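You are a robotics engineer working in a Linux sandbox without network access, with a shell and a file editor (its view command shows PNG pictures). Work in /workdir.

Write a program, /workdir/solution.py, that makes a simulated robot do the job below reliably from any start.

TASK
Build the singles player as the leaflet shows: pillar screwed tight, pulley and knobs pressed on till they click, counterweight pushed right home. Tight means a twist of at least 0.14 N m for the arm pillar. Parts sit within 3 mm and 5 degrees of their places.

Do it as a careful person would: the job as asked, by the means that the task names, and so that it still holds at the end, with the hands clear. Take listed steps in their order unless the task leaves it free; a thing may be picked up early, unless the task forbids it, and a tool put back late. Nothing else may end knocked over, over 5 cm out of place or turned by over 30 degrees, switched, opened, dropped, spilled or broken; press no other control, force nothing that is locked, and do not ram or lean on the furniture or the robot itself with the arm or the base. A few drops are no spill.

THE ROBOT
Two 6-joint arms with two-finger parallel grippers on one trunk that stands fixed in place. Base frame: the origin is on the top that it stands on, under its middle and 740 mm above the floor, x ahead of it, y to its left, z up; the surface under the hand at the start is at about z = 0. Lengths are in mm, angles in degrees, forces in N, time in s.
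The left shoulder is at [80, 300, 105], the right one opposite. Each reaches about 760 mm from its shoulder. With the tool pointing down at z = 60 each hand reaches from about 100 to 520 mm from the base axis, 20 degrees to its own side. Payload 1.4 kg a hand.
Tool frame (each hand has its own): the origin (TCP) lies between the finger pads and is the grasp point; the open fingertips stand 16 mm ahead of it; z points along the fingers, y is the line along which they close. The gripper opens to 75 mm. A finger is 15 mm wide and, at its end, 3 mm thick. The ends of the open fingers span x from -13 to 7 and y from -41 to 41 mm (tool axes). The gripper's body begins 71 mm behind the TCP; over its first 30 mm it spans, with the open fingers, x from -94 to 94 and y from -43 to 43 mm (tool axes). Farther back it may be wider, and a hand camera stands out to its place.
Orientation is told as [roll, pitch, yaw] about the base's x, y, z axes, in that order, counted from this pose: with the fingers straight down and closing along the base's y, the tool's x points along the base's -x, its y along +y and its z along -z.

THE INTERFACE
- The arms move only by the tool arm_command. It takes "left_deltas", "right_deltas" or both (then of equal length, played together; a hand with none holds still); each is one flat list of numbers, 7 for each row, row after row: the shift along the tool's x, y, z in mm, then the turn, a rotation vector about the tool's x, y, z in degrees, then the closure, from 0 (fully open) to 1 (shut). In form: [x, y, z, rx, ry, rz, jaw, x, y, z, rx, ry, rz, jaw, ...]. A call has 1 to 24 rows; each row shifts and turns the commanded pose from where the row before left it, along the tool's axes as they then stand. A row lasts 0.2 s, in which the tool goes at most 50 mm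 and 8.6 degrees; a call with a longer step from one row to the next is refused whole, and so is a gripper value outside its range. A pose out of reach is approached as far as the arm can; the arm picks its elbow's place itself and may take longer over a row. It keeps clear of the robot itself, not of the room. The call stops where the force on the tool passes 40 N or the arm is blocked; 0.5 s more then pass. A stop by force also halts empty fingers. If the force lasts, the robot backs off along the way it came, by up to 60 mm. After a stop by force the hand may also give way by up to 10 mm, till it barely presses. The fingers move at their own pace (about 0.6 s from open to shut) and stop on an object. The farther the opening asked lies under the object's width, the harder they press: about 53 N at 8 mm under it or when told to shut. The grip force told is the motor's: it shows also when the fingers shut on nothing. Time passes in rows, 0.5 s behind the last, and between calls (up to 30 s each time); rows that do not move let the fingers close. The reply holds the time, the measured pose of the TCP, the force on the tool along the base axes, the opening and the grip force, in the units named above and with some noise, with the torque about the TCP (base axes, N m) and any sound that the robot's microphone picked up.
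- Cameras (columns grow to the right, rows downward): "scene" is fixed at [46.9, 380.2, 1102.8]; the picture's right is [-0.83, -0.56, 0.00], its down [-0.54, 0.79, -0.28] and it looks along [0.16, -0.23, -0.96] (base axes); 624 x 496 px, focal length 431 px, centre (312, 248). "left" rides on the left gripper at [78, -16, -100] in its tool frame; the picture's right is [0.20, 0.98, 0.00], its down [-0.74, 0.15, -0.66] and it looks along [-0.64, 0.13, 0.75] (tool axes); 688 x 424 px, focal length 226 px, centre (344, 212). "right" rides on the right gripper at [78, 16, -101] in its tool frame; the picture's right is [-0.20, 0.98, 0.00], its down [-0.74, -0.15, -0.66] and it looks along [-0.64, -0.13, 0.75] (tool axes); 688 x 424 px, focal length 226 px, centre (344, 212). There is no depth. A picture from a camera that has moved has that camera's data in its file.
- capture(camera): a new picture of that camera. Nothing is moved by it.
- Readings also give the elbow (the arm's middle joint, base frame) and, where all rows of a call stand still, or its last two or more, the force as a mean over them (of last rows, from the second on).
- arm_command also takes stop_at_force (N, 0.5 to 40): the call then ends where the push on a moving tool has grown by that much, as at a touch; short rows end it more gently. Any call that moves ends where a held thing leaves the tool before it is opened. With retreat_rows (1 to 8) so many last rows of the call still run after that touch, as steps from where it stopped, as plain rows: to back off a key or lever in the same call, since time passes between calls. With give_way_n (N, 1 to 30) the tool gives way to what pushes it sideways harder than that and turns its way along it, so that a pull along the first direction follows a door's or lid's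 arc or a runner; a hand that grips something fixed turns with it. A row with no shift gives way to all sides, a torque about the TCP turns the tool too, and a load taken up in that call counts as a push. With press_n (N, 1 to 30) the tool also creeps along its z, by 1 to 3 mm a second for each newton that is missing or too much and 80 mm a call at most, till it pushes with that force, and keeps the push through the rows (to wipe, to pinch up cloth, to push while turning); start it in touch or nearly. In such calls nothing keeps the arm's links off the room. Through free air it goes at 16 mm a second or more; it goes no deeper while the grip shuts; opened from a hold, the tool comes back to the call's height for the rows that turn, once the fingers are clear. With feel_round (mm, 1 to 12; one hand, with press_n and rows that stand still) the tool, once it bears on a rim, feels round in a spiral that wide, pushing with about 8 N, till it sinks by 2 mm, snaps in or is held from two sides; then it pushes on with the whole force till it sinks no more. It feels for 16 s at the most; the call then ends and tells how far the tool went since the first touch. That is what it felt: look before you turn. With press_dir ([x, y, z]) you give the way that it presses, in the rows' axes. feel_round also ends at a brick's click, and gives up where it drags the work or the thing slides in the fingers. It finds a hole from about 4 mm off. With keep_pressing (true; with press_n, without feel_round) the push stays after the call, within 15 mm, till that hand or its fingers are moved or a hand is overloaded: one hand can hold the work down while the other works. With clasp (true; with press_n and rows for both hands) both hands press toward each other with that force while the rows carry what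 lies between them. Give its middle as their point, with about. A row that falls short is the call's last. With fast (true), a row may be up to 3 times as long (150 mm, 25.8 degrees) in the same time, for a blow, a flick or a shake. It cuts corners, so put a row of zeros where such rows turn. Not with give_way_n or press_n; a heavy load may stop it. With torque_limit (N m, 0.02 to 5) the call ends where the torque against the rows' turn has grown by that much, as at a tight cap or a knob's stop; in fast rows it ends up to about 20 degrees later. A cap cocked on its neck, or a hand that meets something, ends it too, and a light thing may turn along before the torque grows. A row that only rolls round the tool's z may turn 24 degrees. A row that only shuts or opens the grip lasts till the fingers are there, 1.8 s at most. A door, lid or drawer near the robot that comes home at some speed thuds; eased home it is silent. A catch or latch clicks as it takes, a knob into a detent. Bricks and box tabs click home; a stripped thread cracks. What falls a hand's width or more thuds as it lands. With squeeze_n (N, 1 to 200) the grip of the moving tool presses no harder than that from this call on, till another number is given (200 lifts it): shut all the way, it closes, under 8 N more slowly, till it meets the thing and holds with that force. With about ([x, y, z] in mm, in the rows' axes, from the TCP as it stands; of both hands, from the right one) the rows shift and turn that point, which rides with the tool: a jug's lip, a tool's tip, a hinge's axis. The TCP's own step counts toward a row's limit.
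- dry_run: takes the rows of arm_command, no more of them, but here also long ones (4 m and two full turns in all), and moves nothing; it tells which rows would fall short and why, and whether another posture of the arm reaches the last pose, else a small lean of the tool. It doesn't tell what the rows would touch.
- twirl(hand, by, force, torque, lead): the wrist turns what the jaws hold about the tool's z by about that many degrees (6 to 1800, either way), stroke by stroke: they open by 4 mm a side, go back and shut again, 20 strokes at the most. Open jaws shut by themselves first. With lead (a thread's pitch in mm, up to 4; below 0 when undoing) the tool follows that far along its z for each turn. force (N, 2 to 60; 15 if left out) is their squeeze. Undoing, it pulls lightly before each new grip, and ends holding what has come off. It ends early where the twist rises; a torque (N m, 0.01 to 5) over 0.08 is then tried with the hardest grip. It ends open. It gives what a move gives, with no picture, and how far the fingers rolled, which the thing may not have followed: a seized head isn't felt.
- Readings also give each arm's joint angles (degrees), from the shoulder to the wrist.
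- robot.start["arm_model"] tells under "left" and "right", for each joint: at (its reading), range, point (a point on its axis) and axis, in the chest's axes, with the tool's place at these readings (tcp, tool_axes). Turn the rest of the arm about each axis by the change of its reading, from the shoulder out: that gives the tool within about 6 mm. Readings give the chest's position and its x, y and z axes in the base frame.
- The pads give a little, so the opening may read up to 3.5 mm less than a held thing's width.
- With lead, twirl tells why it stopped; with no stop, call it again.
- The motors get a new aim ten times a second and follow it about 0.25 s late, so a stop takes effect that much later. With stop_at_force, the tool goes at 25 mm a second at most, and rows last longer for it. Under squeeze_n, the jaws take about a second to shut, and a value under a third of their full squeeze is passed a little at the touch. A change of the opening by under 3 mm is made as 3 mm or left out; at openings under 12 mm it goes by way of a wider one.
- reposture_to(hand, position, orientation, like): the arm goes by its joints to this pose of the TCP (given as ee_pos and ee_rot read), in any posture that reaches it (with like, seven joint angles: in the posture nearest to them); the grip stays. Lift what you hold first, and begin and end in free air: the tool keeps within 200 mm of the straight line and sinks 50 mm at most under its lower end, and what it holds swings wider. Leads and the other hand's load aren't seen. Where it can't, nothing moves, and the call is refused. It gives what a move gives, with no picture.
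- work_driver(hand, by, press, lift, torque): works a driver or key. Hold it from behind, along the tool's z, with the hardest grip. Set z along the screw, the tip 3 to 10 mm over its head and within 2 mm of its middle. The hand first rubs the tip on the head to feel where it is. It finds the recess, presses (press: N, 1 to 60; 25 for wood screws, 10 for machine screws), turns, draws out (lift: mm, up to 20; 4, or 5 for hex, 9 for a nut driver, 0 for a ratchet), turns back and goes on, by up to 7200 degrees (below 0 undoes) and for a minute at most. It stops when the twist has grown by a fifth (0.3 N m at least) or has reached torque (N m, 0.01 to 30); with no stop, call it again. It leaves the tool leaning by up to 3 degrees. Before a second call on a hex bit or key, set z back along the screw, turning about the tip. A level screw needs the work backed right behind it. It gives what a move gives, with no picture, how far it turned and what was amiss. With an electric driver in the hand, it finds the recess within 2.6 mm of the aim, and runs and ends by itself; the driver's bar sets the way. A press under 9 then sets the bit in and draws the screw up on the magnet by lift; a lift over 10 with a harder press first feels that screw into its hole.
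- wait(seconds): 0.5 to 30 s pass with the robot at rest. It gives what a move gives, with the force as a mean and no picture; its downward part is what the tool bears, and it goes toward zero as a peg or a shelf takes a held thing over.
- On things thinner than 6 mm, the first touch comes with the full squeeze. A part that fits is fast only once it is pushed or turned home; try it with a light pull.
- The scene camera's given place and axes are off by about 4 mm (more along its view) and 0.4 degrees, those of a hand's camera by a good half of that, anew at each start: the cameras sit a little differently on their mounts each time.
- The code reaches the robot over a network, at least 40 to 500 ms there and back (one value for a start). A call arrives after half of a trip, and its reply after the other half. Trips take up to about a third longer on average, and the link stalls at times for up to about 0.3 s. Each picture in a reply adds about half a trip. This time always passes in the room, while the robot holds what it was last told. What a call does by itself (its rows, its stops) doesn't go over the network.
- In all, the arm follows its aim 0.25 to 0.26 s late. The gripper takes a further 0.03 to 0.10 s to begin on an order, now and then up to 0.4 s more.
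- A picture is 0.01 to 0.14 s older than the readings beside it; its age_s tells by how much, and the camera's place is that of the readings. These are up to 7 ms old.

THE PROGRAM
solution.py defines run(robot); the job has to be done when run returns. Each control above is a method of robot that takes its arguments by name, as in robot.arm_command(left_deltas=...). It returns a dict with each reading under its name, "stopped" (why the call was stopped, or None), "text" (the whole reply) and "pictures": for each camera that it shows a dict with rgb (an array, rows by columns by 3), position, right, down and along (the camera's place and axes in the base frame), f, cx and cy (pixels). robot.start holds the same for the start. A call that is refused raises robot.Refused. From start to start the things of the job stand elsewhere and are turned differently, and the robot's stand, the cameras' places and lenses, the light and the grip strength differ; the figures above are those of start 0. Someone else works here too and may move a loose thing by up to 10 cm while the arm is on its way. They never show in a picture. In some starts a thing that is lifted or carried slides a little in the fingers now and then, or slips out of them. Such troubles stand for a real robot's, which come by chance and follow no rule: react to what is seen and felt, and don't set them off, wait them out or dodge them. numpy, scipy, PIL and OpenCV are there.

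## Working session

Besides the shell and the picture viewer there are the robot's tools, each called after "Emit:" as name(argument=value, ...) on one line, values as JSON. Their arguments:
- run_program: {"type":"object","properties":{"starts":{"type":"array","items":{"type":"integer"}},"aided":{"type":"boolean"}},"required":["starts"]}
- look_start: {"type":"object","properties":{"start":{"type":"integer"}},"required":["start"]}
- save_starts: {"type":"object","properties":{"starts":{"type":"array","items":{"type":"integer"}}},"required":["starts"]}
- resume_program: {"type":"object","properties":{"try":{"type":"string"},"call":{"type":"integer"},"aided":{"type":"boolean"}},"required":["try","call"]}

Start 0 reads:
t: 0.0
left_ee_pos: [398.1, 295.5, 118.5]
left_ee_rot: [-0.3, 0.6, 0.3]
left_force: [0.3, 0.2, -0.2]
left_torque: [-0.05, 0.03, 0.01]
left_width: 74.9
left_grasp_force: 0.1
left_joint angles: [0.5, 25.3, 0.0, 75.2, 80.1, 89.6, 0.8]
left_elbow: [193.0, 298.9, 343.9]
right_ee_pos: [396.4, -295.7, 119.1]
right_ee_rot: [0.3, 2.0, -0.1]
right_force: [-0.1, 0.5, 0.4]
right_torque: [0.02, 0.0, 0.0]
right_width: 74.9
right_grasp_force: 0.0
right_joint angles: [0.5, 26.3, 0.0, 73.8, 81.9, 89.7, 0.6]
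right_elbow: [197.0, -298.9, 341.9]
chest position: [0.1, -0.0, 105.2]
chest axes: [[1.0, 0.0, 0.0], [0.0, 1.0, 0.0], [0.0, 0.0, 1.0]]
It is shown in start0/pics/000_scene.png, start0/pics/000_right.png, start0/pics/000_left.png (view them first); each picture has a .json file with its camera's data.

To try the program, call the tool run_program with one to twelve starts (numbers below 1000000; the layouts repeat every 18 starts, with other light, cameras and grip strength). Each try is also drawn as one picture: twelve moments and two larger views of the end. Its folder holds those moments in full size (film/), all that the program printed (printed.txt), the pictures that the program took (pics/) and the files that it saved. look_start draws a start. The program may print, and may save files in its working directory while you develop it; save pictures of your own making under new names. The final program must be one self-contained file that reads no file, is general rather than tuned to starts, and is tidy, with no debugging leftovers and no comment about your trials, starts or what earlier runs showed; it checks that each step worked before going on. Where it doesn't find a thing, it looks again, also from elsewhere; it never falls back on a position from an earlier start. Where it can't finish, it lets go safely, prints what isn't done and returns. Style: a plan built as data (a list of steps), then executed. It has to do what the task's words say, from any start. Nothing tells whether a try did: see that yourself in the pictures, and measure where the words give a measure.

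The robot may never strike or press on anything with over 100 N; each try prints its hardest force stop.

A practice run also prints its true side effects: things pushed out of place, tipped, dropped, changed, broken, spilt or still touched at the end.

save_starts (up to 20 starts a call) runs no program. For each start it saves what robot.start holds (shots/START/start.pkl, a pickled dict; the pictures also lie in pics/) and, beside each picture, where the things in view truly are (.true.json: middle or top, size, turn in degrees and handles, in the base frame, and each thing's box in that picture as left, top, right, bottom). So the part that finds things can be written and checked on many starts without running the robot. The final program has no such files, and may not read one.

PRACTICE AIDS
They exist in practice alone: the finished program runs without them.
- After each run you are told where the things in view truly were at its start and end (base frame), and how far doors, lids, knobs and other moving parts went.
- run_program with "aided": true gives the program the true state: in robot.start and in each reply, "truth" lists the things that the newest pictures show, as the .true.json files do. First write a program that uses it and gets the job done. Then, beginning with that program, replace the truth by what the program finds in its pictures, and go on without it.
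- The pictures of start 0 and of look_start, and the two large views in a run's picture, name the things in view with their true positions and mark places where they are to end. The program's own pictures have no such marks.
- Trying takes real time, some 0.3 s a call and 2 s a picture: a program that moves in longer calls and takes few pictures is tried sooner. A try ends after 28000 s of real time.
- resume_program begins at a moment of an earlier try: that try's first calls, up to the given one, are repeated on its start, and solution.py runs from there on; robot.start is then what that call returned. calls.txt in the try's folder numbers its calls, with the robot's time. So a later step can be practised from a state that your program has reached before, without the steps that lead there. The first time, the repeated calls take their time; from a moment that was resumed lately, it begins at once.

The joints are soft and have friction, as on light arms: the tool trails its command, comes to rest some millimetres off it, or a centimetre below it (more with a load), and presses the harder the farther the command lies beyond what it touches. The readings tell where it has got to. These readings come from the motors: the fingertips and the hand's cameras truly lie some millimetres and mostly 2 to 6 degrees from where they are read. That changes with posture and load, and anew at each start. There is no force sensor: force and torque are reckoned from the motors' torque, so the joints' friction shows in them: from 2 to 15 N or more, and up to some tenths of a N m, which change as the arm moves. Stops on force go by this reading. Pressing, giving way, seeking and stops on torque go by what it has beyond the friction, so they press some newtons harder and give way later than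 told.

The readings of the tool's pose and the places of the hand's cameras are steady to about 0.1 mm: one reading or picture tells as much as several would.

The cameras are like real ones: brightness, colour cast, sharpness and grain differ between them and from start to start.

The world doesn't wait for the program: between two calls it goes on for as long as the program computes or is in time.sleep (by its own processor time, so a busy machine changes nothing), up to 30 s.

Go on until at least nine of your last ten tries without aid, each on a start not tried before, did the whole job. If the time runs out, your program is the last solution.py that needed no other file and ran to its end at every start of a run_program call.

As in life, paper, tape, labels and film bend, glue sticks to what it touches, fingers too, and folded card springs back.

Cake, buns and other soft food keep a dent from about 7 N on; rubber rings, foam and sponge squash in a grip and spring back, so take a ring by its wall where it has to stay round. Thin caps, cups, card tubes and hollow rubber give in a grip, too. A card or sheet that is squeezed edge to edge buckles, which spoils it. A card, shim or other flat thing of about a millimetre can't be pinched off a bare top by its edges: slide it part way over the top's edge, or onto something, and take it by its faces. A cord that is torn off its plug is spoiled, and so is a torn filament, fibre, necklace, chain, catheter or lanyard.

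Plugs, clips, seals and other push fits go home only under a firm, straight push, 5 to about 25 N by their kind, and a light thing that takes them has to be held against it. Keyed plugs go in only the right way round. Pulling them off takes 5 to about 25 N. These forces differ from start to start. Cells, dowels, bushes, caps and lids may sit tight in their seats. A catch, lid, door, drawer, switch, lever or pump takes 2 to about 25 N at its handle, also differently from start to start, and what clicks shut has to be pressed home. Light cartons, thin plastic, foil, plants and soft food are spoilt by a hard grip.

```bash
cd /workdir; ls -laR . | head -50; cat start0/pics/*.json; nproc; free -g; python3 -c "import cv2, numpy, scipy; print(cv2.__version__, numpy.__version__, scipy.__version__)"
```

```text
.:
total 16
drwxr-xr-x  4 agent agent 4096 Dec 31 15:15 .
drwxr-xr-x 22 root  root  4096 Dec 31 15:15 ..
drwxr-xr-x  2 agent agent 4096 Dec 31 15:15 pics
drwxr-xr-x  3 agent agent 4096 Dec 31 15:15 start0

./pics:
total 8
drwxr-xr-x 2 agent agent 4096 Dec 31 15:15 .
drwxr-xr-x 4 agent agent 4096 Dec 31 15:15 ..

./start0:
total 12
drwxr-xr-x 3 agent agent 4096 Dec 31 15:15 .
drwxr-xr-x 4 agent agent 4096 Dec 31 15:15 ..
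drwxr-xr-x 2 agent agent 4096 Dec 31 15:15 pics

./start0/pics:
total 1356
drwxr-xr-x 2 agent agent   4096 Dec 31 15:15 .
drwxr-xr-x 3 agent agent   4096 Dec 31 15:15 ..
-rw-r--r-- 1 agent agent    196 Jan  1  1970 000_left.json
-rw-r--r-- 1 agent agent 405112 Jan  1  1970 000_left.png
-rw-r--r-- 1 agent agent    197 Jan  1  1970 000_right.json
-rw-r--r-- 1 agent agent 419820 Jan  1  1970 000_right.png
-rw-r--r-- 1 agent agent    195 Jan  1  1970 000_scene.json
-rw-r--r-- 1 agent agent 539369 Jan  1  1970 000_scene.png
{"position": [320.4, 279.8, 220.1], "right": [-0.2081, 0.9781, -0.0035], "down": [0.7441, 0.1608, 0.6485], "along": [0.6348, 0.1324, -0.7612], "f": 225.6, "cx": 344.0, "cy": 212.0, "age_s": 0.048}{"position": [322.3, -280.1, 222.1], "right": [0.2031, 0.9792, -0.0016], "down": [0.7613, -0.157, 0.6291], "along": [0.6157, -0.1289, -0.7773], "f": 225.6, "cx": 344.0, "cy": 212.0, "age_s": 0.033}{"position": [46.9, 380.2, 1102.8], "right": [-0.8287, -0.5597, 0.0], "down": [-0.5367, 0.7947, -0.2836], "along": [0.1587, -0.235, -0.9589], "f": 430.9, "cx": 312.0, "cy": 248.0, "age_s": 0.028}2
               total        used        free      shared  buff/cache   available
Mem:               3           0           3           0           0           3
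Swap:              0           0           0
4.12.0 2.3.5 1.16.1
```

View /workdir/start0/pics/000_scene.png

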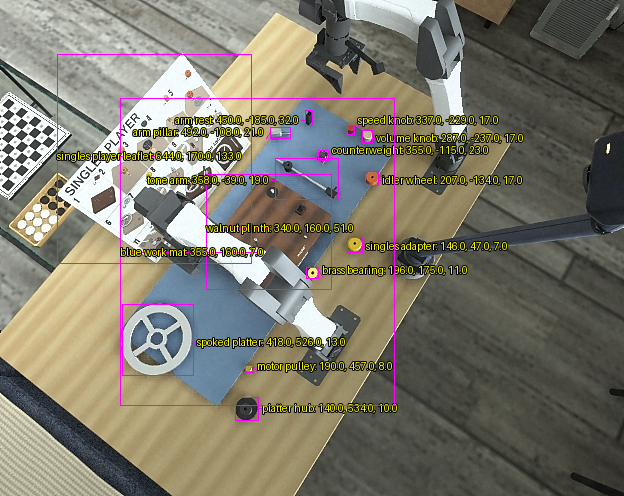

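View /workdir/start0/pics/000_right.png

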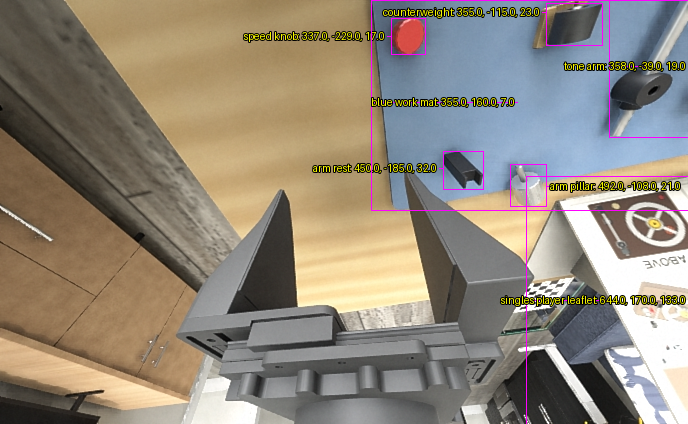

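View /workdir/start0/pics/000_left.png

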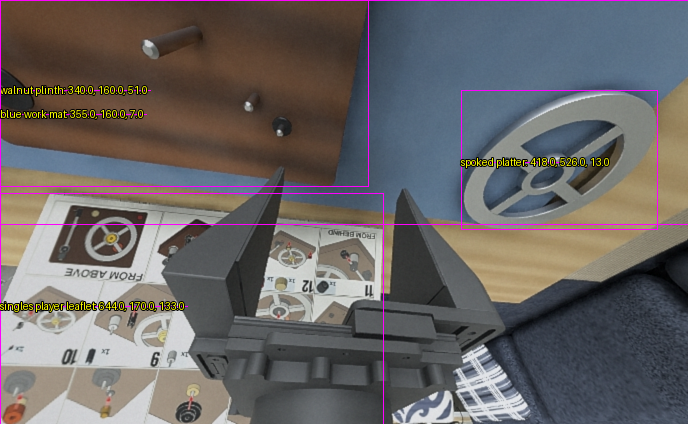

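Emit:
save_starts(starts=[0,1,2,3,4,5,6,7,8,9,10,11,12,13,14,15,16,17])

```text
shots/0: start.pkl, pics/000_scene.true.json, pics/000_right.true.json, pics/000_left.true.json
shots/1: start.pkl, pics/000_scene.true.json, pics/000_right.true.json, pics/000_left.true.json
shots/2: start.pkl, pics/000_scene.true.json, pics/000_right.true.json, pics/000_left.true.json
shots/3: start.pkl, pics/000_scene.true.json, pics/000_right.true.json, pics/000_left.true.json
shots/4: start.pkl, pics/000_scene.true.json, pics/000_right.true.json, pics/000_left.true.json
shots/5: start.pkl, pics/000_scene.true.json, pics/000_right.true.json, pics/000_left.true.json
shots/6: start.pkl, pics/000_scene.true.json, pics/000_right.true.json, pics/000_left.true.json
shots/7: start.pkl, pics/000_scene.true.json, pics/000_right.true.json, pics/000_left.true.json
shots/8: start.pkl, pics/000_scene.true.json, pics/000_right.true.json, pics/000_left.true.json
shots/9: start.pkl, pics/000_scene.true.json, pics/000_right.true.json, pics/000_left.true.json
shots/10: start.pkl, pics/000_scene.true.json, pics/000_right.true.json, pics/000_left.true.json
shots/11: start.pkl, pics/000_scene.true.json, pics/000_right.true.json, pics/000_left.true.json
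shots/12: start.pkl, pics/000_scene.true.json, pics/000_right.true.json, pics/000_left.true.json
shots/13: start.pkl, pics/000_scene.true.json, pics/000_right.true.json, pics/000_left.true.json
shots/14: start.pkl, pics/000_scene.true.json, pics/000_right.true.json, pics/000_left.true.json
shots/15: start.pkl, pics/000_scene.true.json, pics/000_right.true.json, pics/000_left.true.json
shots/16: start.pkl, pics/000_scene.true.json, pics/000_right.true.json, pics/000_left.true.json
shots/17: start.pkl, pics/000_scene.true.json, pics/000_right.true.json, pics/000_left.true.json
```

Emit:
look_start(start=1)

```text
t: 0.0
left_ee_pos: [396.8, 295.4, 113.0]
left_ee_rot: [-0.4, 0.9, 0.3]
left_force: [0.1, -1.0, 0.9]
left_torque: [0.0, 0.02, 0.01]
left_width: 75.1
left_grasp_force: 0.0
left_joint angles: [0.5, 25.2, 0.0, 76.6, 79.1, 89.6, 0.7]
left_elbow: [193.0, 298.8, 344.0]
right_ee_pos: [396.4, -295.0, 119.2]
right_ee_rot: [0.5, 1.9, -0.1]
right_force: [-0.7, -0.1, -0.5]
right_torque: [0.0, 0.01, 0.0]
right_width: 75.1
right_grasp_force: 0.0
right_joint angles: [0.5, 26.3, 0.0, 73.8, 81.8, 89.5, 0.5]
right_elbow: [196.9, -299.3, 342.2]
chest position: [0.1, -0.2, 105.0]
chest axes: [[1.0, 0.0, 0.0], [0.0, 1.0, 0.0], [0.0, 0.0, 1.0]]
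pictures: runs/002_start1/pics/000_scene.png, runs/002_start1/pics/000_right.png, runs/002_start1/pics/000_left.png
```

```bash
cd /workdir; ls -R shots/0 runs; cat shots/0/pics/000_scene.true.json; echo; python3 -c "
import pickle
d=pickle.load(open('shots/0/start.pkl','rb'))
for k,v in d.items():
    if k!='pictures': print(k,v)
print(d['pictures'].keys())
"
```

```text
runs:
002_start1

runs/002_start1:
pics

runs/002_start1/pics:
000_left.json
000_left.png
000_right.json
000_right.png
000_scene.json
000_scene.png

shots/0:
pics
start.pkl

shots/0/pics:
000_left.json
000_left.png
000_left.true.json
000_right.json
000_right.png
000_right.true.json
000_scene.json
000_scene.png
000_scene.true.json
{"time_s": 0.0, "things": [{"name": "walnut plinth", "centre": [340.0, 160.0, 51.0], "size": [270.0, 216.0, 86.0], "yaw": -90.0, "tilt": 0, "foot_top_z": [8.0, 94.0], "box": [206, 174, 331, 289]}, {"name": "brass bearing", "centre": [196.0, 175.0, 11.0], "size": [28.0, 27.0, 10.0], "yaw": 63.0, "tilt": 30, "foot_top_z": [-2.0, 25.0], "box": [306, 267, 318, 278]}, {"name": "platter hub", "centre": [140.0, 534.0, 10.0], "size": [52.0, 52.0, 20.0], "yaw": -26.0, "tilt": 0, "foot_top_z": [0.0, 20.0], "box": [235, 397, 258, 420]}, {"name": "idler wheel", "centre": [207.0, -134.0, 17.0], "size": [34.0, 32.0, 17.0], "yaw": 159.0, "tilt": 0, "foot_top_z": [8.0, 25.0], "box": [365, 171, 378, 185]}, {"name": "spoked platter", "centre": [418.0, 526.0, 13.0], "size": [172.0, 172.0, 10.0], "yaw": 24.0, "tilt": 0, "foot_top_z": [8.0, 18.0], "box": [122, 304, 193, 375]}, {"name": "singles adapter", "centre": [146.0, 47.0, 7.0], "size": [37.0, 35.0, 14.0], "yaw": -59.0, "tilt": 0, "foot_top_z": [0.0, 14.0], "box": [347, 237, 362, 252]}, {"name": "arm rest", "centre": [450.0, -185.0, 32.0], "size":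 [16.0, 12.0, 48.0], "yaw": -90.0, "tilt": 0, "foot_top_z": [8.0, 57.0], "box": [305, 110, 312, 125]}, {"name": "tone arm", "centre": [358.0, -39.0, 19.0], "size": [33.0, 198.0, 22.0], "yaw": -90.0, "tilt": 0, "foot_top_z": [8.0, 30.0], "box": [275, 158, 338, 199]}, {"name": "counterweight", "centre": [355.0, -115.0, 23.0], "size": [24.0, 24.0, 18.0], "yaw": -90.0, "tilt": 90, "foot_top_z": [11.0, 35.0], "box": [318, 150, 328, 160]}, {"name": "motor pulley", "centre": [190.0, 457.0, 8.0], "size": [16.0, 16.0, 16.0], "yaw": -87.0, "tilt": 0, "foot_top_z": [0.0, 16.0], "box": [245, 365, 253, 372]}, {"name": "arm pillar", "centre": [492.0, -108.0, 21.0], "size": [26.0, 26.0, 54.0], "yaw": 32.0, "tilt": 90, "foot_top_z": [8.0, 34.0], "box": [270, 127, 290, 138]}, {"name": "speed knob", "centre": [337.0, -229.0, 17.0], "size": [20.0, 20.0, 18.0], "yaw": -25.0, "tilt": 0, "foot_top_z": [8.0, 26.0], "box": [347, 125, 354, 134]}, {"name": "volume knob", "centre": [287.0, -237.0, 17.0], "size": [28.0, 28.0, 18.0], "yaw": 62.0, "tilt": 0, "foot_top_z": [8.0, 26.0], "box": [362, 130, 372, 142]}, {"name": "blue work mat", "centre": [355.0, 160.0, 7.0], "size": [820.0, 310.0, 14.0], "yaw": -90.0, "tilt": 0, "foot_top_z": [0.0, 14.0], "box": [120, 98, 394, 405]}, {"name": "singles player leaflet", "centre": [644.0, 170.0, 133.0], "size": [420.0, 193.0, 265.0], "yaw": -90.0, "tilt": 0, "foot_top_z": [0.0, 265.0], "box": [57, 54, 251, 263]}]}
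stopped None
text t: 0.0
left_ee_pos: [398.1, 295.5, 118.5]
left_ee_rot: [-0.3, 0.6, 0.3]
left_force: [0.3, 0.2, -0.2]
left_torque: [-0.05, 0.03, 0.01]
left_width: 74.9
left_grasp_force: 0.1
left_joint angles: [0.5, 25.3, 0.0, 75.2, 80.1, 89.6, 0.8]
left_elbow: [193.0, 298.9, 343.9]
right_ee_pos: [396.4, -295.7, 119.1]
right_ee_rot: [0.3, 2.0, -0.1]
right_force: [-0.1, 0.5, 0.4]
right_torque: [0.02, 0.0, 0.0]
right_width: 74.9
right_grasp_force: 0.0
right_joint angles: [0.5, 26.3, 0.0, 73.8, 81.9, 89.7, 0.6]
right_elbow: [197.0, -298.9, 341.9]
chest position: [0.1, -0.0, 105.2]
chest axes: [[1.0, 0.0, 0.0], [0.0, 1.0, 0.0], [0.0, 0.0, 1.0]]
t 0.0
left_ee_pos [398.1, 295.5, 118.5]
left_ee_rot [-0.3, 0.6, 0.3]
left_force [0.3, 0.2, -0.2]
left_torque [-0.05, 0.03, 0.01]
left_width 74.9
left_grasp_force 0.1
left_joint angles [0.5, 25.3, 0.0, 75.2, 80.1, 89.6, 0.8]
left_elbow [193.0, 298.9, 343.9]
right_ee_pos [396.4, -295.7, 119.1]
right_ee_rot [0.3, 2.0, -0.1]
right_force [-0.1, 0.5, 0.4]
right_torque [0.02, 0.0, 0.0]
right_width 74.9
right_grasp_force 0.0
right_joint angles [0.5, 26.3, 0.0, 73.8, 81.9, 89.7, 0.6]
right_elbow [197.0, -298.9, 341.9]
chest position [0.1, -0.0, 105.2]
chest axes [[1.0, 0.0, 0.0], [0.0, 1.0, 0.0], [0.0, 0.0, 1.0]]
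arm_model {'left': {'at': [0.5, 25.27, 0.0, 75.16, 80.13, 89.65, 0.75], 'range': [[-148.0, 173.0], [-88.0, 118.0], [0.0, 0.0], [2.0, 175.0], [-88.0, 88.0], [2.0, 178.0], [-118.0, 118.0]], 'point': [[60.0, 300.0, -40.9], [80.0, 299.8, 0.0], [80.0, 299.8, 0.0], [192.7, 298.8, 238.8], [444.5, 296.6, 253.4], [483.3, 296.3, 179.0], [443.4, 296.4, 144.1]], 'axis': [[0.0, 0.0, -1.0], [0.0087, 1.0, 0.0], [0.0, 0.0, 0.0], [0.0087, 1.0, 0.0], [0.0087, 1.0, 0.0], [0.9999, -0.0087, -0.0098], [0.0099, 0.0061, 0.9999]], 'slides': [False, False, False, False, False, False, False], 'tcp': [398.1, 295.5, 13.6], 'tool_axes': [[-0.9999, -0.0044, 0.0099], [-0.0044, 1.0, -0.006], [-0.0099, -0.0061, -0.9999]]}, 'right': {'at': [0.52, 26.34, 0.0, 73.81, 81.87, 89.67, 0.58], 'range': [[-148.0, 173.0], [-88.0, 118.0], [0.0, 0.0], [2.0, 175.0], [-88.0, 88.0], [2.0, 178.0], [-118.0, 118.0]], 'point': [[60.0, -300.0, -40.9], [80.0, -299.8, 0.0], [80.0, -299.8, 0.0], [197.1, -298.7, 236.6], [448.8, -296.5, 252.5], [485.7, -296.2, 177.2], [445.0, -296.3, 143.3]], 'axis': [[0.0, 0.0, 1.0], [-0.009, 1.0, 0.0], [0.0, 0.0, 0.0], [-0.009, 1.0, 0.0], [-0.009, 1.0, 0.0], [-0.9993, -0.009, 0.0352], [-0.0352, 0.0054, -0.9994]], 'slides': [False, False, False, False, False, False, False], 'tcp': [396.4, -295.6, 13.9], 'tool_axes': [[-0.9994, 0.0011, 0.0352], [0.0013, 1.0, 0.0053], [-0.0352, 0.0054, -0.9994]]}}
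dict_keys(['scene', 'right', 'left'])
```

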